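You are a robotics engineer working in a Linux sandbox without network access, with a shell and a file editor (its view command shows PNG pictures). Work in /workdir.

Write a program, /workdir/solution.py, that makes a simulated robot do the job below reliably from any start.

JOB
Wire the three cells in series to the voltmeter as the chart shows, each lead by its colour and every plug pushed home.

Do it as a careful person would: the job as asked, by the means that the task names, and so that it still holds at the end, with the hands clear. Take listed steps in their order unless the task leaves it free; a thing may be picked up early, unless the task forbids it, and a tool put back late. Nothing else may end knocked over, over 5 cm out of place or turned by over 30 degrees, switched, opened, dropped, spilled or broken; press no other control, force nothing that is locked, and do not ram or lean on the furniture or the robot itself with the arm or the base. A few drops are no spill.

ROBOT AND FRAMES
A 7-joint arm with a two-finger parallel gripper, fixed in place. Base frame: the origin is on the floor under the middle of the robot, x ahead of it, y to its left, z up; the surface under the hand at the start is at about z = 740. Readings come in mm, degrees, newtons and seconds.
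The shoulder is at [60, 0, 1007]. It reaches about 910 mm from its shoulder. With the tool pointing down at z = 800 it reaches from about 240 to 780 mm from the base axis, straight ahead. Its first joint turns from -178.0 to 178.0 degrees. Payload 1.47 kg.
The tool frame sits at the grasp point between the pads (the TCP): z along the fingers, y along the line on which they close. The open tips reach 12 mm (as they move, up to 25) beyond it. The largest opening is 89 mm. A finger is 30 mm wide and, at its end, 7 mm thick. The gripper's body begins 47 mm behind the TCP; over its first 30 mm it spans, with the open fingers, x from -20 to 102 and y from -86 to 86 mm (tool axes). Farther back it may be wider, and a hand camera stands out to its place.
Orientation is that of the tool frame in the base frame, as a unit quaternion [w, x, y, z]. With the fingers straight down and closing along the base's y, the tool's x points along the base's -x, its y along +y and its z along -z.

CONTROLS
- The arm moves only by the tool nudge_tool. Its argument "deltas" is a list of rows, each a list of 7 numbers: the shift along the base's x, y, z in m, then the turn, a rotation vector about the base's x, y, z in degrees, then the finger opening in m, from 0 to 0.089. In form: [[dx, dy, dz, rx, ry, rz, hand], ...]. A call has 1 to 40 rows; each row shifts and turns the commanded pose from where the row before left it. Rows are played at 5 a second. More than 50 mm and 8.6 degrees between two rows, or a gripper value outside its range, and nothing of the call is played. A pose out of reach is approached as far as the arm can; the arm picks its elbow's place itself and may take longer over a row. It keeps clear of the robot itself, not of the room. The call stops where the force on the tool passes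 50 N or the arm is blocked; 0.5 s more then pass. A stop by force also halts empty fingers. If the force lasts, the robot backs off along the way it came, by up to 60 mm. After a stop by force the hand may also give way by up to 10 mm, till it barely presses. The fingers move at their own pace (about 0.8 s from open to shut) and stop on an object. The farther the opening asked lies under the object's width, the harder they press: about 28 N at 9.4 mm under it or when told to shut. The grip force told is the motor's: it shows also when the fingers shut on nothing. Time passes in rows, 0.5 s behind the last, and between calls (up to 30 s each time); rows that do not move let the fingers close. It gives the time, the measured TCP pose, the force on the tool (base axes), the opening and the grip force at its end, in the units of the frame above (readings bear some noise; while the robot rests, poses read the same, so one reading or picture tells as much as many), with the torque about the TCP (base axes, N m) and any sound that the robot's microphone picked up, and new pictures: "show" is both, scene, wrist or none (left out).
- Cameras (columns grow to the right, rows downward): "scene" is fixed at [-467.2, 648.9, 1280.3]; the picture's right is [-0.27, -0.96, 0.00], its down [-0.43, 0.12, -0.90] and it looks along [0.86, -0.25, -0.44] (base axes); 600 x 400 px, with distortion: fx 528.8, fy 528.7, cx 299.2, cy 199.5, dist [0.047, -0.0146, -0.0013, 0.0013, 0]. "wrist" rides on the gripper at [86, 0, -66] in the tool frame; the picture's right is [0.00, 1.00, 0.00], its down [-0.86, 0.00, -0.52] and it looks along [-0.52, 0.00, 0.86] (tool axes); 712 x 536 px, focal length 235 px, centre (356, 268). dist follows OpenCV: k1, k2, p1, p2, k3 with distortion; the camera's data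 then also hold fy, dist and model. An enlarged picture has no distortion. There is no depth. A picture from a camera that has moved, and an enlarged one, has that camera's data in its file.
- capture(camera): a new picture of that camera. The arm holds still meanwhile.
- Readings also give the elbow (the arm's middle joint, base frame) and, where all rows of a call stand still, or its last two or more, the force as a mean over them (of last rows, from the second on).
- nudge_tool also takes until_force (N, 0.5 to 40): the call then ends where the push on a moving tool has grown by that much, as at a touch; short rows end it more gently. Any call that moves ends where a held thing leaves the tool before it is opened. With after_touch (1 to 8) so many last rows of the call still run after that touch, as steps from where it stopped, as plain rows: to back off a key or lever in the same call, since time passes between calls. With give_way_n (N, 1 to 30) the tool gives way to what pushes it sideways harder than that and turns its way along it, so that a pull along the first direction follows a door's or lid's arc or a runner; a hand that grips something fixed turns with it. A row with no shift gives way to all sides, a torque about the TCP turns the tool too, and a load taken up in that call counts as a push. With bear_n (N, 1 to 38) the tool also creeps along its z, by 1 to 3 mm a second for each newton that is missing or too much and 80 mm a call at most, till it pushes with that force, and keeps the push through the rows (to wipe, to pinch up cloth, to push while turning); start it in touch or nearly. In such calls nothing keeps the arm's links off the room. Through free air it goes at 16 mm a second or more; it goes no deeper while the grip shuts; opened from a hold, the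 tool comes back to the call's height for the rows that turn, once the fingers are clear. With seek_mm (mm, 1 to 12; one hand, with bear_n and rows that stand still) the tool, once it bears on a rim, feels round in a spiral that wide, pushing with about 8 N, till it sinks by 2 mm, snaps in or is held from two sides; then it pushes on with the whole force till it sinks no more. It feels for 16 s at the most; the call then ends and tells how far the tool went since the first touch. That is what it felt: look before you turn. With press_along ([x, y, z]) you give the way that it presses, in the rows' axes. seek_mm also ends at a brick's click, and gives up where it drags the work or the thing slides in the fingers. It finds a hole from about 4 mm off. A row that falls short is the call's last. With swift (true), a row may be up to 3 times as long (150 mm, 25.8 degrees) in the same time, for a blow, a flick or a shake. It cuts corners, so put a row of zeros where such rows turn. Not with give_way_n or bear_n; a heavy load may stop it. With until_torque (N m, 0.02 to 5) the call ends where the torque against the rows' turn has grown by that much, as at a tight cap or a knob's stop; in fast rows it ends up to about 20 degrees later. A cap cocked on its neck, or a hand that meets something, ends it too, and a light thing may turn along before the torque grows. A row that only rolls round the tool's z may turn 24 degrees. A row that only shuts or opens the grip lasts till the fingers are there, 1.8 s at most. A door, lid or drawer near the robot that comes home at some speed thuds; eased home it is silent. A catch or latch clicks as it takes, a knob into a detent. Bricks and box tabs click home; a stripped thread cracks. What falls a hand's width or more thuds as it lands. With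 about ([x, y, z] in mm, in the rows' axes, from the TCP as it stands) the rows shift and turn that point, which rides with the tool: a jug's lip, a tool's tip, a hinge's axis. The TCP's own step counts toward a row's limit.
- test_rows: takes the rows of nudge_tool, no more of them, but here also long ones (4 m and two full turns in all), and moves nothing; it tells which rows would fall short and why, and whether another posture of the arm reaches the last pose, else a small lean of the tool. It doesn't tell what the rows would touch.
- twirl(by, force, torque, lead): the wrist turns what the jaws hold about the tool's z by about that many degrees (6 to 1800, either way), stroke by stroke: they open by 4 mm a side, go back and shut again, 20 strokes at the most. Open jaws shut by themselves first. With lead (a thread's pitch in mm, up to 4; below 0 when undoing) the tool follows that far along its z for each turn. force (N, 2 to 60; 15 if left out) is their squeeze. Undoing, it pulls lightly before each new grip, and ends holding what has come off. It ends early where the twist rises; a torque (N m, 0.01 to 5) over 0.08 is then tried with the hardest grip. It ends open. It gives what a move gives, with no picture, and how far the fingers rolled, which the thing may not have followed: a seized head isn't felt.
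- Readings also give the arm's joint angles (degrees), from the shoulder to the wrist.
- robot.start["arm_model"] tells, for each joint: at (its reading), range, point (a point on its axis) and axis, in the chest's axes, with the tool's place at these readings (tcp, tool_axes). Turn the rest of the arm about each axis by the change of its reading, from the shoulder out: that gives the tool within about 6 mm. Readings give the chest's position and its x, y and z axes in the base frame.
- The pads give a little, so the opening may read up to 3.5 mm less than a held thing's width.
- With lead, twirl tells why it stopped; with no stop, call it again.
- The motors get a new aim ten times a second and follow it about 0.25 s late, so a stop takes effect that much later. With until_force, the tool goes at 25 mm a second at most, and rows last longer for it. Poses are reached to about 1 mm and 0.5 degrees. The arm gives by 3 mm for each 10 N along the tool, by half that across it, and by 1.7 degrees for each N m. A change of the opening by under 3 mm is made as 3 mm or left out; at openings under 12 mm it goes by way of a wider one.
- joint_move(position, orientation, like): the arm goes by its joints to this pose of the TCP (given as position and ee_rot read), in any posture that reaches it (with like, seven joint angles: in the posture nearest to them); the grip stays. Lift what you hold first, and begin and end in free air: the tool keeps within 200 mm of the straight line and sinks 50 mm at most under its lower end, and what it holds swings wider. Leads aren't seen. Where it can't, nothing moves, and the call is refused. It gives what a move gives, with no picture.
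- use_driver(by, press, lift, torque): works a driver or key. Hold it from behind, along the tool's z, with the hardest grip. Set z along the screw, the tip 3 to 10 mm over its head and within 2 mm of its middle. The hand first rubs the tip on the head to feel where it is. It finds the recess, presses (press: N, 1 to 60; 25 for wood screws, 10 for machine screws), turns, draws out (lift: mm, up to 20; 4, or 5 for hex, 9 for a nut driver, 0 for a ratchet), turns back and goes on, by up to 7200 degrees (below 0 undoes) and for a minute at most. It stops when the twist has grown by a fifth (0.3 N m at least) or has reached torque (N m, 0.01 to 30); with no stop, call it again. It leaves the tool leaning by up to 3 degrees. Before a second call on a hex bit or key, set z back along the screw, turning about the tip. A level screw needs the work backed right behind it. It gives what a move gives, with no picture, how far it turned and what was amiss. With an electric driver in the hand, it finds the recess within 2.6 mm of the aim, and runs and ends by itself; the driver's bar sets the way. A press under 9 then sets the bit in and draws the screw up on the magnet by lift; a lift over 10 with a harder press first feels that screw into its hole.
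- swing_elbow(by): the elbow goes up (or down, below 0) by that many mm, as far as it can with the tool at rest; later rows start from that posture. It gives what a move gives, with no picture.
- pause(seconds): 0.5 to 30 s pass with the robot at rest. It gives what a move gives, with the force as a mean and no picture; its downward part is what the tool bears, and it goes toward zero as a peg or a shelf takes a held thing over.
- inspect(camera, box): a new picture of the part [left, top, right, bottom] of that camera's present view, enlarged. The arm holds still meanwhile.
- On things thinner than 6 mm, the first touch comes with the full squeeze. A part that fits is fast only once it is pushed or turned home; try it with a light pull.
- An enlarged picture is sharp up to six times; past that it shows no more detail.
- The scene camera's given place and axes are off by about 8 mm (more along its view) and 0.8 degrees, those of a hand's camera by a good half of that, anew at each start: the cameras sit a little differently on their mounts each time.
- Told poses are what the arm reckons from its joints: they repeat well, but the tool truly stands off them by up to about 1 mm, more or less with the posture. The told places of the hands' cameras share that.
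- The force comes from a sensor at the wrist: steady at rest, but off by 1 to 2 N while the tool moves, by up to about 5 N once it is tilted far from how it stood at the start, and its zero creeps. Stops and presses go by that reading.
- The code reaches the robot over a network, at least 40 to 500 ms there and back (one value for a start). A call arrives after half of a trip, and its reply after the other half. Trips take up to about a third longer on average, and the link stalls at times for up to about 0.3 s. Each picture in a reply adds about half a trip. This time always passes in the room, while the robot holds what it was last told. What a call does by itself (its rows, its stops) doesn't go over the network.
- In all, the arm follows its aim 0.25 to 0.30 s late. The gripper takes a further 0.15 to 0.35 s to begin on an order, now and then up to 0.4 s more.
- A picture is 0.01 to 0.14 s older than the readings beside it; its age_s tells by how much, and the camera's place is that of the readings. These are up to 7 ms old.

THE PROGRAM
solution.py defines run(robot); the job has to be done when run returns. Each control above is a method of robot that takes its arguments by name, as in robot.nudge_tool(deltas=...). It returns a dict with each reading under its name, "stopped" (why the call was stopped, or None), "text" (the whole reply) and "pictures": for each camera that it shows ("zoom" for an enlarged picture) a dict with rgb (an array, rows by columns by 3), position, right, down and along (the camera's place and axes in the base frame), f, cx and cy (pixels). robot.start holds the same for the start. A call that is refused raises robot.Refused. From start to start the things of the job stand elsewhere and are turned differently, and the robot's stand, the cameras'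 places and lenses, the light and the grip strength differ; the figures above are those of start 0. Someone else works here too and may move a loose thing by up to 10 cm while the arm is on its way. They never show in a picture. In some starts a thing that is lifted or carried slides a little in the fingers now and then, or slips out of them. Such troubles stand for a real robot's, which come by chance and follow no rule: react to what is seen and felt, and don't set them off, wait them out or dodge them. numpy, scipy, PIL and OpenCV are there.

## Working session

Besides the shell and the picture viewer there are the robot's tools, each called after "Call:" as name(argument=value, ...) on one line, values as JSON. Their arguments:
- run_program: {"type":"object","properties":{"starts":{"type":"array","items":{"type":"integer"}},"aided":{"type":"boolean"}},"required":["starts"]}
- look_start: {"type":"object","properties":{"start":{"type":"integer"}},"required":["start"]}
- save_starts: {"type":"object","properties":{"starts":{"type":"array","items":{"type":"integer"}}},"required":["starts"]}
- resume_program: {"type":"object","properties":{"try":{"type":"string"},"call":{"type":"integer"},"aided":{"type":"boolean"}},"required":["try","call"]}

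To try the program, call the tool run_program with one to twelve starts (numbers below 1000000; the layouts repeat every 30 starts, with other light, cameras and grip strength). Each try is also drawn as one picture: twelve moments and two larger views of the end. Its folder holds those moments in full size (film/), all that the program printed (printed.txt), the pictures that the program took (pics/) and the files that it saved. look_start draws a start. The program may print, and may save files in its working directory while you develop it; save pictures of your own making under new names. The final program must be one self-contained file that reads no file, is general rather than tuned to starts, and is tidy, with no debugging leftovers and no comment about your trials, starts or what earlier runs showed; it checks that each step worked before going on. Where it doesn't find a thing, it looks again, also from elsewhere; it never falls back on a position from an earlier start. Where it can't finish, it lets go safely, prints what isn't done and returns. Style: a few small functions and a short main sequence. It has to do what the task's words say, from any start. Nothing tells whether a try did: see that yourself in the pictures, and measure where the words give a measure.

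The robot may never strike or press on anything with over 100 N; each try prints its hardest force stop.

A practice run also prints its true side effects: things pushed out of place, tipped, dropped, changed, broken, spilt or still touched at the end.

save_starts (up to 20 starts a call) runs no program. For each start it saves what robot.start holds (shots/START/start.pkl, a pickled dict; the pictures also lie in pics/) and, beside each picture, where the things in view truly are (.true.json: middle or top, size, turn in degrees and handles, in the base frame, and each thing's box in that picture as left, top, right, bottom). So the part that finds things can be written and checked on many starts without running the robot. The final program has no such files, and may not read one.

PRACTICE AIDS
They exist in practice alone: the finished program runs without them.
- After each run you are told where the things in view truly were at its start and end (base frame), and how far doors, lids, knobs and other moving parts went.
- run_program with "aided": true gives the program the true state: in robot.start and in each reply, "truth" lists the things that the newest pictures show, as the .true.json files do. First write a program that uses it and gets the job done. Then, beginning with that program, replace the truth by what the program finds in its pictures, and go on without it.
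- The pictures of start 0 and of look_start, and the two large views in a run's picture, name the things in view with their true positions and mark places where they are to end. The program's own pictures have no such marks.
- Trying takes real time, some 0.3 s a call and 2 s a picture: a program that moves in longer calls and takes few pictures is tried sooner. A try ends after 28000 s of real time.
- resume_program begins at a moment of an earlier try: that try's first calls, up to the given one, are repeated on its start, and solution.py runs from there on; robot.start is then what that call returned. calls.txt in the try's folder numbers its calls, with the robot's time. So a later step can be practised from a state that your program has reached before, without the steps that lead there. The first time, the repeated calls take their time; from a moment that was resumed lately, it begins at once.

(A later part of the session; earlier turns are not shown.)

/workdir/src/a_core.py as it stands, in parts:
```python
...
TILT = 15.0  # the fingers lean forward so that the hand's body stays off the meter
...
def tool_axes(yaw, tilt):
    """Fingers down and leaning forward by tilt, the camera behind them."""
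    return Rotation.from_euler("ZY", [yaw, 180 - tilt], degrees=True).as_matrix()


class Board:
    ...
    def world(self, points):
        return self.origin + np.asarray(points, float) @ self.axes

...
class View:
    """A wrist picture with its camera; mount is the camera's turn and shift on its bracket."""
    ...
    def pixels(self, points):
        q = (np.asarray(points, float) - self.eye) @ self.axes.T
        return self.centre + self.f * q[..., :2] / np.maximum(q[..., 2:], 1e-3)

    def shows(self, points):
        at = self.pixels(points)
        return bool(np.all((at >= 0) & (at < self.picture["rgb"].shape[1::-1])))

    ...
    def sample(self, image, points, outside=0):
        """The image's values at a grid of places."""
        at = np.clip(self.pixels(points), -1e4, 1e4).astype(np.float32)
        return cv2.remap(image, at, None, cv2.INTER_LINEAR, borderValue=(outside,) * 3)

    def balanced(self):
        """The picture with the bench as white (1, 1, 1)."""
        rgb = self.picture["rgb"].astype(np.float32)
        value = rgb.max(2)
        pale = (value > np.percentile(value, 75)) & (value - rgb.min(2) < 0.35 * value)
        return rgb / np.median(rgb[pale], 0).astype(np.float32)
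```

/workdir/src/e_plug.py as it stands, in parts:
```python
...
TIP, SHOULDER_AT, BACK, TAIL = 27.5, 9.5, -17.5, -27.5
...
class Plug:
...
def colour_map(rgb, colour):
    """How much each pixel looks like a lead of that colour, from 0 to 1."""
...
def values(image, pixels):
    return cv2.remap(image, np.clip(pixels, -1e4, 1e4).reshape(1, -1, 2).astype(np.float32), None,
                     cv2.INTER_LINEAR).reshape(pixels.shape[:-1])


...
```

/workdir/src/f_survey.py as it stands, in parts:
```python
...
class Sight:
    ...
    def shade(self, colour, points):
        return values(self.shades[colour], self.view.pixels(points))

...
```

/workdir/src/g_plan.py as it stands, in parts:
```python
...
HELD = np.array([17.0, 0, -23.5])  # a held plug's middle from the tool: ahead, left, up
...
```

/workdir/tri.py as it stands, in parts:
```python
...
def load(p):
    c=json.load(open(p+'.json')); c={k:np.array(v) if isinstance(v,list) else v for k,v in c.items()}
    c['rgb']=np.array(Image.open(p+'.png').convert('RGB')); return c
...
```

View /workdir/v/a.png

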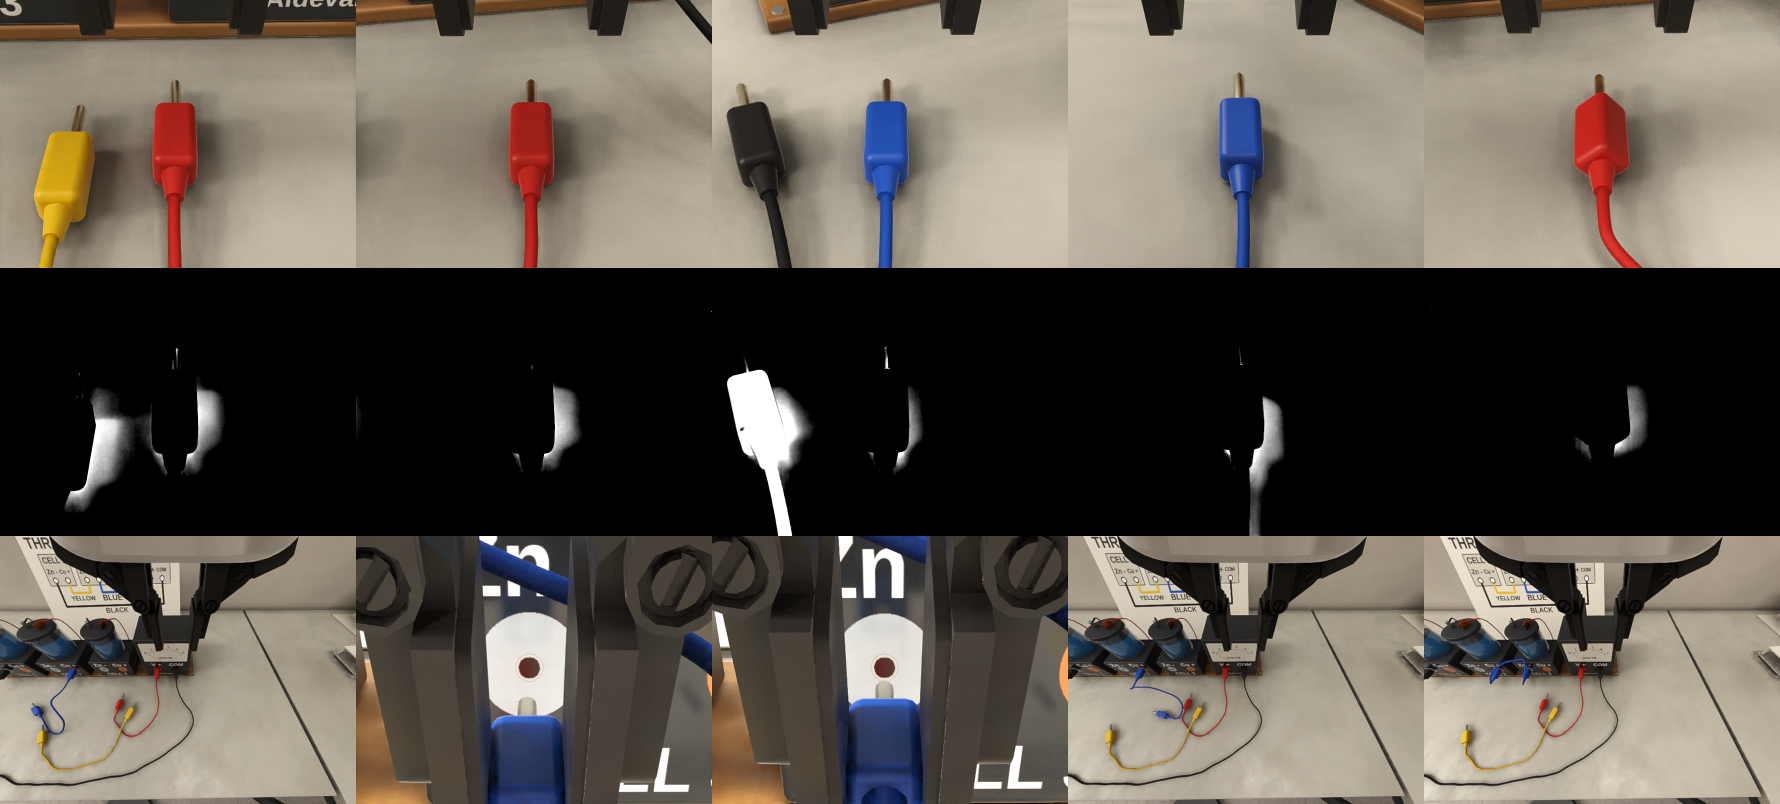

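```bash
cd /workdir; cat > lib.py <<'E'
import pickle,sys,glob,json,time
for _f in sorted(glob.glob('/workdir/src/[a-y]_*.py')): exec(''.join(l for l in open(_f) if '#DEV' not in l))
from tri import load
from PIL import Image
np.set_printoptions(precision=2,suppress=True,linewidth=200)
E
cat > t_blk2.py <<'E'
from lib import *
cal=pickle.load(open('cal.pkl','rb'))
for s in (0,2,5,15,17,22,25):
    log,b0=pickle.load(open(f'runs/010_start{s}/log.pkl','rb')); P={t:p for t,p,r in log}
    T=[t for t in json.load(open(f'shots/{s}/pics/000_scene.true.json'))['things'] if 'plug' in t['name']]
    for tag in ('A','F','B'):
        v=View(P[tag],cal[s][1]); rgb=v.balanced(); val=rgb.max(2); chroma=val-rgb.min(2); blk=[];sh=[]
        for t in T:
            p=Plug('',t['centre'],t['yaw']+90)
            if not v.shows(p.middle) or v.pixels(p.middle)[1]>290: continue
            if 'black' in t['name']:
                a=values(val,v.pixels(p.world(list(product(range(-12,6,3),(-2,0,2),[2]))))); 
                c=values(val,v.pixels(p.world(np.array([[(x,y,-5) for y in range(-14,15)] for x in range(-70,-40,5)])))).min(1)
                blk.append(f'{np.median(a):.2f}/{a.max():.2f} cord {np.median(c):.2f}')
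            else:
                px=v.pixels(p.world(list(product(range(-20,10,2),range(-16,17),[-7])))); a=values(val,px); c=values(chroma,px)
                sh.append(np.percentile(a[c<0.13],3))
        print(s,tag,blk,np.array(sh))
for r,ns in (('012_start1',('027','144','057','322')),):
    for n in ns:
        val=View(load(f'runs/{r}/pics/{n}_zoom')).balanced().max(2)[:430]
        print(n,np.histogram(val,np.arange(0,0.7,0.05))[0])
E
python3 t_blk2.py
cat > t_held.py <<'E'
from lib import *
def measure(view,tcp,axes,colour):
    frame=tool_axes(0,TILT)@axes.T   # rows: ahead,left,up in world
    tip=tcp+(HELD+[TIP,0,0])@frame
    ray=(tip-view.eye)/np.linalg.norm(tip-view.eye); up=np.cross(ray,frame[1])
    y,s=np.meshgrid(np.arange(-5,5.01,0.2),np.arange(-12,12,0.1))
    pts=tip+y[...,None]*frame[1]+s[...,None]*up
    rgb=view.balanced(); patch=view.sample(rgb,pts); shade=view.sample(colour_map(rgb,colour),pts)
    side=abs(y[0])>3; s=s[:,0]
    prof=shade[:,side].mean(1)
    k=np.argmax(np.cumsum(prof-0.5))
    con=np.abs(patch[:,abs(y[0])<2.1]-patch[:,side].mean(1,keepdims=True)).max(2).mean(1)/patch[:,side].mean((1,2))
    j=k+3+np.argmax(np.cumsum(np.minimum(con[k+3:k+70],0.12)-0.06))
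    return s[k],s[j],con[k+10],con[j+8],np.degrees(np.arcsin(-ray@frame[2]))
for r in ('012_start0','012_start1'):
    for n,c,p,m,(tcp,ax),t in pickle.load(open(f'runs/{r}/held.pkl','rb')):
        v=View(p,m); e,tp,c0,c1,dep=measure(v,tcp,ax,c)
        off=tool_axes(0,TILT)@ax.T@(t['centre']-tcp)-HELD; pitch=t['tilt']-70
        ts=off[0]*np.sin(np.radians(dep))+(off[2]+TIP*np.radians(pitch))*np.cos(np.radians(dep))
        print(r[-1],n,c,f'edge {e:.1f} tip {tp:.1f} len {tp-e:.1f} pitch {pitch} true s {ts:.1f} d {tp-ts:.1f} con {c0:.2f} {c1:.2f} dep {dep:.0f}')
E
python3 t_held.py
```

```text
0 A ['0.17/0.22 cord 0.11', '0.20/0.28 cord 0.13'] [0.63 0.65 0.56 0.6  0.55 0.62]
0 F [] [0.51 0.6  0.5  0.52 0.38]
0 B [] [0.45 0.26 0.34]
2 A ['0.16/0.23 cord 0.27'] [0.69 0.69 0.51 0.52 0.56 0.6 ]
2 F [] [0.49 0.   0.53 0.54 0.54 0.53]
2 B [] [0.34 0.32 0.27 0.23]
5 A [] [0.61 0.55 0.45 0.32 0.53 0.63]
5 F [] [0.44 0.31 0.25 0.6  0.49]
5 B [] [0.28 0.15 0.53]
15 A ['0.27/0.29 cord 0.26', '0.19/0.24 cord 0.22'] [0.62 0.55 0.5  0.55 0.49 0.56]
15 F ['0.22/0.25 cord 0.22'] [0.3  0.53 0.63 0.6  0.55]
15 B ['0.18/0.23 cord 0.15'] [0.31 0.   0.51 0.4 ]
17 A ['0.24/0.26 cord 0.14', '0.21/0.24 cord 0.14'] [0.62 0.65 0.45 0.51 0.55 0.47]
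17 F ['0.19/0.21 cord 0.11'] [0.48 0.47 0.49 0.5  0.54 0.52]
17 B [] [0.   0.28 0.33 0.4  0.32]
22 A ['0.18/0.29 cord 0.14'] [0.57 0.66 0.52 0.55 0.5  0.49]
22 F [] [0.49 0.43 0.49 0.52 0.54 0.53]
22 B [] [0.21 0.33 0.   0.3  0.36]
25 A ['0.18/0.31 cord 0.13', '0.17/0.21 cord 0.14'] [0.71 0.63 0.51 0.49 0.58 0.2 ]
25 F [] [0.57 0.49 0.36 0.51 0.51 0.16]
25 B [] [0.4  0.29 0.24]
027 [    0   171  2212 11784  3133   560  1006  2376  2356  2276  2524  3189  3967]
144 [   0  585 3199 7253 5950 2793 1418 1265 1736 2200 2874 3685 5846]
057 [   0    0    0    0    1  310 2638 3610 3541 3823 5205 7768 9395]
322 [   0    0    0    0   37   86  386 1592 2424 2384 2940 2963 2914]
0 27 black edge -0.8 tip 2.4 len 3.2 pitch 0 true s 0.3 d 2.1 con 0.35 0.00 dep 24
0 49 black edge -0.7 tip 2.4 len 3.1 pitch 0 true s 0.9 d 1.5 con 0.41 0.01 dep 24
0 71 red edge -3.9 tip -0.4 len 3.5 pitch 0 true s -1.3 d 0.9 con 0.37 0.02 dep 24
0 93 red edge -3.5 tip -0.0 len 3.5 pitch 0 true s -1.3 d 1.3 con 0.40 0.01 dep 24
0 115 yellow edge -3.7 tip -0.3 len 3.4 pitch 0 true s -2.3 d 2.0 con 0.42 0.01 dep 24
0 137 blue edge -4.0 tip -0.4 len 3.6 pitch 1 true s -1.6 d 1.2 con 0.40 0.02 dep 24
0 159 blue edge -5.1 tip -1.4 len 3.7 pitch 0 true s -2.7 d 1.3 con 0.39 0.01 dep 24
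0 167 blue edge -6.0 tip -2.9 len 3.1 pitch -2 true s -4.5 d 1.6 con 0.32 0.01 dep 24
0 175 blue edge -6.8 tip -4.3 len 2.5 pitch -4 true s -5.7 d 1.4 con 0.25 0.01 dep 24
0 200 yellow edge -3.7 tip -0.3 len 3.4 pitch 0 true s -1.7 d 1.4 con 0.33 0.01 dep 24
0 208 yellow edge -4.2 tip -1.3 len 2.9 pitch -2 true s -3.4 d 2.1 con 0.30 0.01 dep 24
0 216 yellow edge -4.6 tip -2.0 len 2.6 pitch -3 true s -3.9 d 1.9 con 0.27 0.01 dep 24
0 241 yellow edge -4.1 tip -0.7 len 3.4 pitch 0 true s -2.4 d 1.7 con 0.37 0.01 dep 24
0 263 blue edge -4.8 tip -1.3 len 3.5 pitch 0 true s -2.0 d 0.7 con 0.32 0.03 dep 24
1 27 black edge -0.4 tip 2.5 len 2.9 pitch 0 true s 0.8 d 1.7 con 0.61 0.01 dep 23
1 49 red edge -3.3 tip -0.2 len 3.1 pitch 0 true s -1.5 d 1.3 con 0.64 0.01 dep 23
1 57 red edge -3.8 tip -1.1 len 2.7 pitch -2 true s -2.8 d 1.7 con 0.54 0.01 dep 23
1 65 red edge -5.1 tip -3.0 len 2.1 pitch -4 true s -4.4 d 1.4 con 0.53 0.01 dep 23
1 90 red edge -3.0 tip 0.1 len 3.1 pitch 0 true s -0.9 d 1.0 con 0.69 0.01 dep 23
1 98 red edge -3.5 tip -0.5 len 3.0 pitch 0 true s -2.1 d 1.6 con 0.66 0.01 dep 23
1 120 blue edge -3.2 tip -0.0 len 3.2 pitch 0 true s -1.5 d 1.5 con 0.63 0.01 dep 23
1 142 black edge -0.9 tip 2.0 len 2.9 pitch 0 true s 0.6 d 1.4 con 0.59 0.01 dep 23
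1 200 yellow edge -3.9 tip -0.9 len 3.0 pitch 0 true s -1.4 d 0.5 con 0.67 0.01 dep 23
1 208 yellow edge -4.6 tip -1.9 len 2.7 pitch -2 true s -3.8 d 1.9 con 0.61 0.01 dep 23
1 216 yellow edge -4.8 tip -2.4 len 2.4 pitch -2 true s -3.5 d 1.1 con 0.63 0.01 dep 23
1 241 red edge -5.5 tip -2.2 len 3.3 pitch 0 true s -3.7 d 1.5 con 0.62 0.01 dep 23
1 249 red edge -3.5 tip -0.4 len 3.1 pitch 0 true s -1.4 d 1.0 con 0.63 0.01 dep 23
1 257 red edge -4.8 tip -1.9 len 2.9 pitch -2 true s -3.9 d 2.0 con 0.56 0.01 dep 23
1 282 blue edge -1.7 tip 2.2 len 3.9 pitch 3 true s 1.3 d 0.9 con 0.61 0.02 dep 23
1 290 blue edge -1.4 tip 2.3 len 3.7 pitch 3 true s 1.9 d 0.4 con 0.66 0.01 dep 23
1 298 blue edge -1.9 tip 1.8 len 3.7 pitch 3 true s 1.3 d 0.5 con 0.62 0.01 dep 23
1 323 blue edge -4.2 tip -0.8 len 3.4 pitch 0 true s -1.7 d 0.9 con 0.58 0.02 dep 23
1 345 yellow edge -4.0 tip -0.8 len 3.2 pitch 0 true s -2.1 d 1.3 con 0.69 0.01 dep 23
1 353 yellow edge -4.9 tip -2.0 len 2.9 pitch -1 true s -3.5 d 1.5 con 0.56 0.01 dep 23
1 361 yellow edge -5.4 tip -3.2 len 2.2 pitch -3 true s -4.2 d 1.0 con 0.58 0.01 dep 23
1 399 yellow edge -3.5 tip -0.4 len 3.1 pitch 0 true s -2.0 d 1.6 con 0.62 0.01 dep 23
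1 407 yellow edge -4.3 tip -1.6 len 2.7 pitch -2 true s -3.3 d 1.7 con 0.59 0.01 dep 23
1 415 yellow edge -5.0 tip -2.8 len 2.2 pitch -4 true s -4.1 d 1.3 con 0.51 0.01 dep 23
```

```bash
cd /workdir && cat build.sh lib.py && cat src/a_core.py src/b_board.py src/c_arm.py
```

```text
#!/bin/bash
cd /workdir
if [ "$1" = final ]; then cat src/[a-y]_*.py | grep -v '#DEV' > solution.py; else cat src/[a-z]_*.py $2 > solution.py; fi
python3 -m py_compile solution.py && wc -l solution.py
import pickle,sys,glob,json,time
for _f in sorted(glob.glob('/workdir/src/[a-y]_*.py')): exec(''.join(l for l in open(_f) if '#DEV' not in l))
from tri import load
from PIL import Image
np.set_printoptions(precision=2,suppress=True,linewidth=200)
"""Wires three cells in series to a voltmeter with four banana leads. Lengths in mm, angles in degrees."""
from collections import namedtuple
from itertools import product

import cv2
import numpy as np
from scipy.optimize import least_squares, minimize
from scipy.spatial.transform import Rotation

UP = np.array([0.0, 0.0, 1.0])
BENCH = 740.0
SOCKET_Z = BENCH + 46
# Distance of each socket along the board from the first, as the chart orders them.
SOCKETS = {"Zn1": 0, "Cu1": 54, "Zn2": 140, "Cu2": 194, "Zn3": 280, "Cu3": 334, "V+": 435, "COM": 489}
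CHART = {"yellow": ("Cu1", "Zn2"), "blue": ("Cu2", "Zn3"), "red": ("Cu3", "V+"), "black": ("Zn1", "COM")}
TILT = 15.0  # the fingers lean forward so that the hand's body stays off the meter
HIGH = 270.0  # height of the tool at which the arm may swing over everything
OPEN = 26.0

Pose = namedtuple("Pose", "place yaw tilt")


def heading(yaw):
    return np.array([np.cos(np.radians(yaw)), np.sin(np.radians(yaw)), 0.0])


def wrap(angle):
    return (angle + 180) % 360 - 180


def tool_axes(yaw, tilt):
    """Fingers down and leaning forward by tilt, the camera behind them."""
    return Rotation.from_euler("ZY", [yaw, 180 - tilt], degrees=True).as_matrix()


class Board:
    """The row of sockets: u runs along it to the right, v into its face, h up from the bench."""

    def __init__(self, x, y, yaw):
        self.origin, self.yaw = np.array([x, y, BENCH]), yaw
        self.axes = np.array([heading(yaw - 90), heading(yaw), UP])

    def world(self, points):
        return self.origin + np.asarray(points, float) @ self.axes

    def local(self, points):
        return (np.asarray(points, float) - self.origin) @ self.axes.T

    def socket(self, name):
        return self.world([SOCKETS[name], 0, SOCKET_Z - BENCH])

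    def pose(self, u, v, h, turn=0.0, tilt=TILT):
        return Pose(self.world([u, v, h]), self.yaw + turn, tilt)


class View:
    """A wrist picture with its camera; mount is the camera's turn and shift on its bracket."""

    def __init__(self, picture, mount=np.zeros(6)):
        self.picture = picture
        told = np.array([picture["right"], picture["down"], picture["along"]], float)
        self.axes = Rotation.from_rotvec(mount[:3], degrees=True).as_matrix() @ told
        self.eye = np.array(picture["position"], float) + mount[3:] @ told
        self.f, self.centre = picture["f"], np.array([picture["cx"], picture["cy"]]) - 0.5

    def pixels(self, points):
        q = (np.asarray(points, float) - self.eye) @ self.axes.T
        return self.centre + self.f * q[..., :2] / np.maximum(q[..., 2:], 1e-3)

    def shows(self, points):
        at = self.pixels(points)
        return bool(np.all((at >= 0) & (at < self.picture["rgb"].shape[1::-1])))

    def rays(self, pixels):
        q = (np.asarray(pixels, float) - self.centre) / self.f
        return q @ self.axes[:2] + self.axes[2]

    def on_level(self, pixels, z):
        rays = self.rays(pixels)
        return self.eye + rays * (z - self.eye[2]) / rays[..., 2:]

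    def sample(self, image, points, outside=0):
        """The image's values at a grid of places."""
        at = np.clip(self.pixels(points), -1e4, 1e4).astype(np.float32)
        return cv2.remap(image, at, None, cv2.INTER_LINEAR, borderValue=(outside,) * 3)

    def balanced(self):
        """The picture with the bench as white (1, 1, 1)."""
        rgb = self.picture["rgb"].astype(np.float32)
        value = rgb.max(2)
        pale = (value > np.percentile(value, 75)) & (value - rgb.min(2) < 0.35 * value)
        return rgb / np.median(rgb[pale], 0).astype(np.float32)


def hues(rgb, low, high, saturation=0.45, value=0.25):
    hsv = cv2.cvtColor(rgb, cv2.COLOR_RGB2HSV)
    return ((hsv[..., 0] - low) % 360 < high - low) & (hsv[..., 1] > saturation) & (hsv[..., 2] > value)


def spot_board(view):
    """The board's rough pose from its coloured discs, dark boxes and blue jars, or None."""
    rgb = view.balanced()
    discs = hues(rgb, -10, 25, value=0.55)
    maps = [cv2.GaussianBlur(m.astype(np.float32), (0, 0), 1.5)
            for m in (discs, rgb.max(2) < 0.5, hues(rgb, 195, 220), rgb.min(2) > 0.6)]
    marks = [[(SOCKETS[s], 0, 46) for s in ("Cu1", "Cu2", "Cu3", "V+")],
             [(u + du, 0, 46) for u in (0, 140, 280, 435) for du in (-20, 27, 74)],
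             [(u, 25, 100) for u in (27, 167, 307)],
             [(u, -25, 0) for u in range(0, 500, 60)]]

    def score(pose):
        board = Board(*pose)
        return sum(w * view.sample(m, board.world(p)[None]).mean()
                   for w, m, p in zip((0.5, 0.2, 0.2, 0.1), maps, marks))

    _, _, stats, middles = cv2.connectedComponentsWithStats(discs.astype(np.uint8))
    places = view.on_level(middles[1:][stats[1:, 4] > 8], SOCKET_Z)
    guesses = []
    for a in places:
        for b in places:
            yaw = np.degrees(np.arctan2(*(b - a)[1::-1])) + 90
            if 80 < np.linalg.norm(b - a) < 400 and (a - view.eye) @ heading(yaw) > 0:
                guesses += [(*(a - SOCKETS[s] * heading(yaw - 90))[:2], yaw) for s in ("Cu1", "Cu2", "Cu3")]
    if not guesses:
        return None
    best = minimize(lambda p: -score(p), max(guesses, key=score), method="Nelder-Mead",
                    options={"initial_simplex": max(guesses, key=score) + np.vstack([np.zeros(3), np.diag([4, 4, 1])])})
    return Board(*best.x) if -best.fun > 0.45 else None


def shifted(pose, offset):
    return pose._replace(place=pose.place + offset)


class Arm:
    """Keeps the commanded pose. Its yaw isn't wrapped, as the wrist can't turn for ever."""

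    def __init__(self, robot):
        self.robot, self.reply, self.mount = robot, robot.start, np.zeros(6)
        self.model = {key: np.array(value, float) for key, value in robot.start["arm_model"].items()}
        self.chest, self.hand = np.array(robot.start["chest position"]), robot.start["opening"]
        self.start = self.measured()
        self.take_measured(0.0)

    def measured(self):
        w, x, y, z = self.reply["ee_rot"]
        return np.array(self.reply["position"], float), Rotation.from_quat([x, y, z, w]).as_matrix()

    def take_measured(self, near_yaw):
        place, self.axes = self.measured()
        yaw = np.degrees(np.arctan2(-self.axes[0, 1], self.axes[1, 1]))
        self.pose = Pose(place, near_yaw + wrap(yaw - near_yaw), np.degrees(np.arcsin(-self.axes[2, 0])))

    def bearing(self, place):
        x, y, _ = place - self.chest - self.model["point"][0]
        return np.degrees(np.arctan2(y, x))

    def tool_at(self, joints):
        turns = Rotation.from_rotvec(self.model["axis"] * (joints - self.model["at"])[:, None], degrees=True)
        place, axes = self.model["tcp"], self.model["tool_axes"].T
        for point, turn in zip(self.model["point"][::-1], turns.as_matrix()[::-1]):
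            place, axes = point + turn @ (place - point), turn @ axes
        return self.chest + place, axes

    def posture(self, pose, side):
        """Joint angles for a pose with the wrist wound to one side (-1 or 1), and their strain (under 1 is easy)."""
        roll = 180 * side - pose.yaw + self.bearing(pose.place)
        if abs(roll) > 235:
            return None, np.inf
        wanted = tool_axes(pose.yaw, pose.tilt)

        def misfit(joints):
            place, axes = self.tool_at(joints)
            return [*(place - pose.place), *(200 * (axes - wanted).ravel()), joints[2] / 60, joints[4] / 60,
                    max(joints[3] - 145, 0) / 12, max(abs(joints[6]) - 160, 0) / 8]

        guess = [self.bearing(pose.place), 20, 0, 100, 0, 80, np.clip(roll, -160, 160)]
        fit = least_squares(misfit, guess, method="lm", max_nfev=400, ftol=1e-3)
        return fit.x, np.linalg.norm(fit.fun)

    def swing(self, pose, side):
        """Goes by the joints to a pose high over the bench."""
        x, y, z, w = Rotation.from_matrix(tool_axes(pose.yaw, pose.tilt)).as_quat()
        self.reply = self.robot.joint_move(position=pose.place.tolist(), orientation=[w, x, y, z],
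                                           like=self.posture(pose, side)[0].tolist())
        self.take_measured(pose.yaw)
        return np.linalg.norm(self.pose.place - pose.place) < 5

    def rows(self, poses, step):
        rows, last, axes = [], self.pose, self.axes
        for pose in poses:
            shift, yaw, tilt = (to - since for to, since in zip(pose, last))
            count = int(max(np.linalg.norm(shift) / step, np.hypot(yaw, tilt) / 7)) + 1
            for part in np.arange(1, count + 1) / count:
                to_axes = tool_axes(last.yaw + part * yaw, last.tilt + part * tilt)
                turn = Rotation.from_matrix(to_axes @ axes.T).as_rotvec(degrees=True)
                rows.append([*(shift / count / 1000), *turn, self.hand / 1000])
                axes = to_axes
            last = pose
        return rows

    def go(self, *poses, step=35, **options):
        """Moves through the poses and tells whether it got there."""
        rows = self.rows(poses, step)
        for first in range(0, len(rows), 40):
            self.reply = self.robot.nudge_tool(deltas=rows[first:first + 40], **options)
            if self.reply["stopped"]:
                break
        (place, axes), wanted = self.measured(), tool_axes(*poses[-1][1:])
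        short = np.linalg.norm(place - poses[-1].place) > 4 + 0.4 * self.force() or np.abs(axes - wanted).max() > 0.06
        dev_move(self, poses, short, options)  #DEV
        if self.reply["stopped"] or short:
            self.take_measured((self.pose.yaw + poses[-1].yaw) / 2)
            return False
        self.pose, self.axes = poses[-1], wanted
        return True

    def shift(self, offset, **options):
        return self.go(shifted(self.pose, offset), **options)

    def force(self):
        return np.linalg.norm(self.reply["wrist_force"])

    def grip(self, opening):
        """Drives the fingers to an opening and tells the one that they reach."""
        self.hand = opening
        self.reply = self.robot.nudge_tool(deltas=[[0, 0, 0, 0, 0, 0, opening / 1000]] * 3)
        return self.reply["opening"]

    def look(self):
        return View(self.robot.capture(camera="wrist")["pictures"]["wrist"], self.mount)

    def zoom(self, place, radius):
        """An enlarged picture of what lies within the radius of a place."""
        tcp, axes = self.measured()
        start = self.robot.start["pictures"]["wrist"]
        seen_at_start = self.start[0] + self.start[1] @ axes.T @ (place - tcp)
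        view = View(start, self.mount)
        size = np.array(start["rgb"].shape[1::-1])
        half = size * np.clip(radius * view.f / ((seen_at_start - view.eye) @ view.axes[2]) / size[1], 1 / 12, 0.5)
        middle = np.clip(view.pixels(seen_at_start), half, size - half)
        box = [int(edge) for edge in (*(middle - half), *(middle + half))]
        return View(self.robot.inspect(camera="wrist", box=box)["pictures"]["zoom"], self.mount)
```

```bash
cd /workdir && cat src/d_cal.py src/e_plug.py src/f_survey.py
```

```text
def face_patch(view, image, board, name, half, scale):
    """The face round a socket as seen square on, with scale pixels to the mm."""
    steps = np.arange(-half * scale, half * scale + 1) / scale
    du, dh = np.meshgrid(steps, steps)
    return view.sample(image, board.socket(name) + du[..., None] * board.axes[0] + dh[..., None] * UP)


def best_match(patch, template, scale):
    """Offset in mm of the template's best place from the patch's middle, and how well it fits."""
    fit = cv2.matchTemplate(patch, template, cv2.TM_CCOEFF_NORMED)
    row, col = np.unravel_index(np.argmax(fit[1:-1, 1:-1]), (fit.shape[0] - 2, fit.shape[1] - 2))
    near = fit[row:row + 3, col:col + 3]
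    fine = [0.5 * (a - c) / min(a - 2 * b + c, -1e-9) for a, b, c in (near[1], near[:, 1])]
    return (np.array([col, row]) + 1 + np.clip(fine, -1, 1) - (fit.shape[0] - 1) / 2) / scale, near[1, 1]


def rings(radii, values, half, scale):
    steps = np.arange(-half * scale, half * scale + 1) / scale
    return np.interp(np.hypot(*np.meshgrid(steps, steps)), radii, values).astype(np.float32)


def see_discs(view, board):
    """Pixels of the middles of the socket discs that are in plain view."""
    value, found = view.balanced().max(2), {}
    template = rings([2, 3, 11.3, 12.7], [0.3, 1, 1, 0], 14, 2)
    for name in list(SOCKETS)[:-1]:
        if view.shows(board.socket(name) + np.outer([-30, 30], board.axes[0])):
            (du, dh), fit = best_match(face_patch(view, value, board, name, 30, 2), template, 2)
            if fit > 0.88:
                found[name] = view.pixels(board.socket(name) + du * board.axes[0] + dh * UP)
    return found


def see_fingers(arm):
    """The point between the fingertips, a picture of it and the pixel column at which it shows."""
    tcp, axes = arm.measured()
    middle = tcp + 24 * axes[:, 2]
    view = arm.zoom(middle, 30)
    x, y = np.meshgrid(np.arange(-8.0, 9), np.arange(-20, 20, 0.1), indexing="ij")
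    points = middle + x[..., None] * axes[:, 0] + y[..., None] * axes[:, 1]
    dark = view.sample(view.balanced().max(2), points) < 0.5
    left, right = np.where(dark & (y < -3), y, -20).max(1), np.where(dark & (y > 3), y, 20).min(1)
    plain = abs(right - left - arm.hand) < 3
    dev("gap", plain.sum(), np.median((right - left)[plain]), np.median((left + right)[plain]) / 2, np.std((left + right)[plain]) / 2)  #DEV
    if plain.sum() < 4:
        return []
    return [(middle, view.picture, view.pixels(middle + np.median((left + right)[plain]) / 2 * axes[:, 1])[0])]


def calibrate(views, fingers, board):
    """Fits the board's pose and the camera's mount to the discs in several views and to the fingertips."""
    sights = [(view.picture, see_discs(view, board)) for view in views]

    def misfit(x):
        errors = [x[3:6] / 1.5, x[6:] / 10]
        for picture, discs in sights:
            view = View(picture, x[3:])
            for name, pixel in discs.items():
                place = Board(*x[:3]).socket(name)
                errors.append((view.pixels(place) - pixel) * np.linalg.norm(place - view.eye) / view.f)
        for place, picture, column in fingers:
            view = View(picture, x[3:])
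            errors.append(np.repeat(view.pixels(place)[0] - column, 50) * np.linalg.norm(place - view.eye) / view.f)
        return np.concatenate(errors)

    fit = least_squares(misfit, [*board.origin[:2], board.yaw, *np.zeros(6)], loss="soft_l1", f_scale=1.5)
    dev("cal", fit.x, [len(d) for _, d in sights], fit.fun[6:].std())  #DEV
    return Board(*fit.x[:3]), fit.x[3:], sum(len(discs) for _, discs in sights)


def find_board(arm):
    """Spots the board, then measures it and the camera's mount from nearby."""
    board = spot_board(View(arm.robot.start["pictures"]["wrist"]))
    for bearing in (45, 75, 15, 105, -15):
        if board is not None:
            arm.swing(board.pose(245, -130, HIGH, -20, 0), -1)
            arm.grip(OPEN)
            views = [arm.look()]
            board = spot_board(views[0])
        if board is not None:
            arm.go(board.pose(245, -240, 110, -20, 0))
            fingers = see_fingers(arm)
            for pose in (board.pose(40, -150, 110, -25, 30), board.pose(170, -130, 100, -35, 10),
                         board.pose(400, -170, 190, -45, 5), board.pose(330, -120, 90, -40, 30)):
                arm.go(pose)
                views.append(arm.look())
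            for _ in range(2):
                board, arm.mount, count = calibrate([View(view.picture, arm.mount) for view in views], fingers, board)
            if count >= 10:
                return board
        rise(arm)
        arm.swing(Pose(arm.chest + 420 * heading(bearing) + 100 * UP, bearing - 25, 0), -1)
        board = spot_board(arm.look())
    return None


def rise(arm):
    arm.shift(max(BENCH + HIGH - arm.pose.place[2], 0) * UP)


# A plug along its own axis, from its middle: relief -27.5 to -17.5, body to 9.5, pin to 27.5.
TIP, SHOULDER_AT, BACK, TAIL = 27.5, 9.5, -17.5, -27.5
LYING_Z = BENCH + 7
BODY = np.array([(x, y, z) for x in (BACK + 2, SHOULDER_AT - 2) for y in (-5, 5) for z in (-5, 5)])
HUES = {"red": (-20, 12), "yellow": (36, 65), "blue": (205, 250)}


class Plug:
    def __init__(self, colour, middle, yaw, pitch=0.0, fit=0.0):
        self.colour, self.middle, self.yaw, self.pitch, self.fit = colour, np.array(middle), yaw, pitch, fit
        self.axes = Rotation.from_euler("ZY", [yaw, -pitch], degrees=True).as_matrix().T

    def world(self, points):
        return self.middle + np.asarray(points, float) @ self.axes


def colour_map(rgb, colour):
    """How much each pixel looks like a lead of that colour, from 0 to 1."""
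    hue, saturation, value = cv2.split(cv2.cvtColor(cv2.GaussianBlur(rgb, (0, 0), 0.6), cv2.COLOR_RGB2HSV))
    if colour == "black":
        return np.clip((0.62 - value) / 0.3, 0, 1) * np.clip((0.16 - saturation * value) / 0.06, 0, 1)
    low, high = HUES[colour]
    return np.clip((saturation - 0.15) / 0.4, 0, 1) * ((hue - low) % 360 < high - low) * np.clip(value / 0.15, 0, 1)


def outline(view, plug, count=48):
    """Pixels round the silhouette of the plug's body, their outward normals and the pixels per mm."""
    scale = view.f / ((plug.middle - view.eye) @ view.axes[2])
    corners = view.pixels(plug.world(BODY))
    turn = np.linspace(0, 2 * np.pi, 24, endpoint=False)
    rounded = corners[:, None] + 2 * scale * np.stack([np.cos(turn), np.sin(turn)], 1)
    hull = rounded.reshape(-1, 2)[cv2.convexHull(rounded.reshape(-1, 2).astype(np.float32), returnPoints=False)[:, 0]]
    sides = np.roll(hull, -1, 0) - hull
    ends = np.cumsum(np.linalg.norm(sides, axis=1))
    along = np.linspace(0, ends[-1], count, endpoint=False)
    i = np.searchsorted(ends, along, side="right")
    sides = sides[i] / np.linalg.norm(sides[i], axis=1, keepdims=True)
    return np.roll(hull, -1, 0)[i] - sides * (ends[i] - along)[:, None], sides[:, ::-1] * [1, -1], scale


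def values(image, pixels):
    return cv2.remap(image, np.clip(pixels, -1e4, 1e4).reshape(1, -1, 2).astype(np.float32), None,
                     cv2.INTER_LINEAR).reshape(pixels.shape[:-1])


def likeness(view, shade, plug):
    """How well a colour map shows the plug: body filled, edge clear, relief at the tail and none at the pin."""
    edge, normal, scale = outline(view, plug)
    steps = np.array([0.5, 1.5, 3.0])[:, None, None] * scale * normal
    body = values(shade, edge - steps).mean() - values(shade, edge + steps).mean()
    tail = values(shade, view.pixels(plug.world([(x, 0, 0) for x in (-24, -27, -30, -34)]))).mean()
    pin = values(shade, view.pixels(plug.world([(x, 0, 0) for x in (22, 25, 29, 32)]))).mean()
    return 0.8 * body + 0.2 * (tail - pin)


def fit_lying(view, shade, colour, place):
    """The best pose of a plug that lies on the bench with its body near the place."""
    def plug(x):
        return Plug(colour, np.array([x[0], x[1], LYING_Z]) + 4 * heading(x[2]), x[2])

    def refine(x):
        return minimize(lambda x: -likeness(view, shade, plug(x)), x, method="Nelder-Mead",
                        options={"initial_simplex": x + np.vstack([np.zeros(3), np.diag([2, 2, 8])]),
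                                 "xatol": 0.15, "fatol": 1e-3})

    yaw = max(range(0, 360, 15), key=lambda yaw: likeness(view, shade, plug([*place[:2], yaw])))
    best = min((refine(np.array([*place[:2], yaw + flip])) for flip in (0, 180)), key=lambda r: r.fun)
    found = plug(best.x)
    found.fit = -best.fun
    return found


# Boxes on the bench as (u, v, h) ranges: base plate, meter, cell stands and jars.
SOLIDS = [((-51, 546), (-3, 110), (0, 8)), ((402, 522), (0, 100), (0, 158))] \
    + [((u - 25, u + 79), (0, 100), (0, 76)) for u in (0, 140, 280)] \
    + [((u - 12, u + 79), (12, 90), (0, 180)) for u in (0, 140, 280)]
BENCH_EDGE = -274


def solids(seated):
    return np.array(SOLIDS + [((SOCKETS[s] - 8, SOCKETS[s] + 8), (-38, 0), (38, 54)) for s in seated], float)


class Sight:
    """What a view shows on the bench: a map for each colour, without the fingers, the apparatus and the floor."""

    def __init__(self, view, board, seated):
        rgb = view.balanced()
        pixels = np.stack(np.meshgrid(np.arange(1, rgb.shape[1], 3), np.arange(1, rgb.shape[0], 3)), -1)
        across, down = np.moveaxis((pixels - view.centre) / view.f, -1, 0)
        eye, rays = board.local(view.eye), view.rays(pixels) @ board.axes.T
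        free = (down < 0.075) | ((abs(across) > 0.2 + 0.9 * down) & (down < 0.7))
        free &= eye[1] - rays[..., 1] * eye[2] / rays[..., 2] > BENCH_EDGE
        for box in solids(seated) + [-2, 2]:
            ends = (box - eye[:, None]) / rays[..., None]
            free &= np.maximum(ends.min(-1).max(-1), 0) > ends.max(-1).min(-1)
        free = cv2.resize(free.astype(np.float32), rgb.shape[1::-1])
        self.view, self.shades = view, {colour: colour_map(rgb, colour) * free for colour in CHART}

    def shade(self, colour, points):
        return values(self.shades[colour], self.view.pixels(points))

    def others(self, colour, points):
        return np.max([self.shade(other, points) for other in CHART if other != colour], 0)

    def fit(self, colour, place):
        plug = fit_lying(self.view, self.shades[colour], colour, place)
        plug.sight = self
        return plug

    def plugs(self, colour, grid):
        """The plugs of a colour that lie on a 1 mm grid of places."""
        mask = self.view.sample(self.shades[colour], grid) > 0.45
        depth = cv2.GaussianBlur(cv2.distanceTransform(mask.astype(np.uint8), cv2.DIST_L2, 5), (0, 0), 3)
        depth[cv2.dilate((depth > 15).astype(np.uint8), np.ones((61, 61))) > 0] = 0
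        found = []
        for _ in range(6):
            peak = np.unravel_index(np.argmax(depth), depth.shape)
            if depth[peak] < 2.8:
                break
            depth[np.linalg.norm(grid - grid[peak], axis=2) < 13] = 0
            found.append(self.fit(colour, grid[peak]))
        return [plug for plug in found if plug.fit > 0.45]


def survey(arm, board, seated):
    """Looks at both halves of the bench; gives the loose plugs and the two sights."""
    stations = sorted([(10, -1), (490, 1)], key=lambda s: abs(s[0] - board.local(arm.pose.place)[0]))
    found, sights = [], {}
    rise(arm)
    for u, side in stations:
        arm.swing(board.pose(u, -90, HIGH, 0, 0), side)
        sights[u] = Sight(arm.look(), board, seated)
        grid = board.world(np.stack(np.meshgrid(np.arange(u - 290, u + 290), np.arange(BENCH_EDGE, 120), 7), -1)[:, :, 0])
        found += [plug for colour in CHART for plug in sights[u].plugs(colour, grid)]
    loose = []
    for plug in sorted(found, key=lambda plug: -plug.fit):
        alike = [other for other in loose if other.colour == plug.colour]
        if len(alike) < len(set(CHART[plug.colour]) - seated) \
                and all(np.linalg.norm(other.middle - plug.middle) > 19 for other in alike):
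            loose.append(plug)
    dev_survey(board, loose, found)  #DEV
    return loose, sights
```

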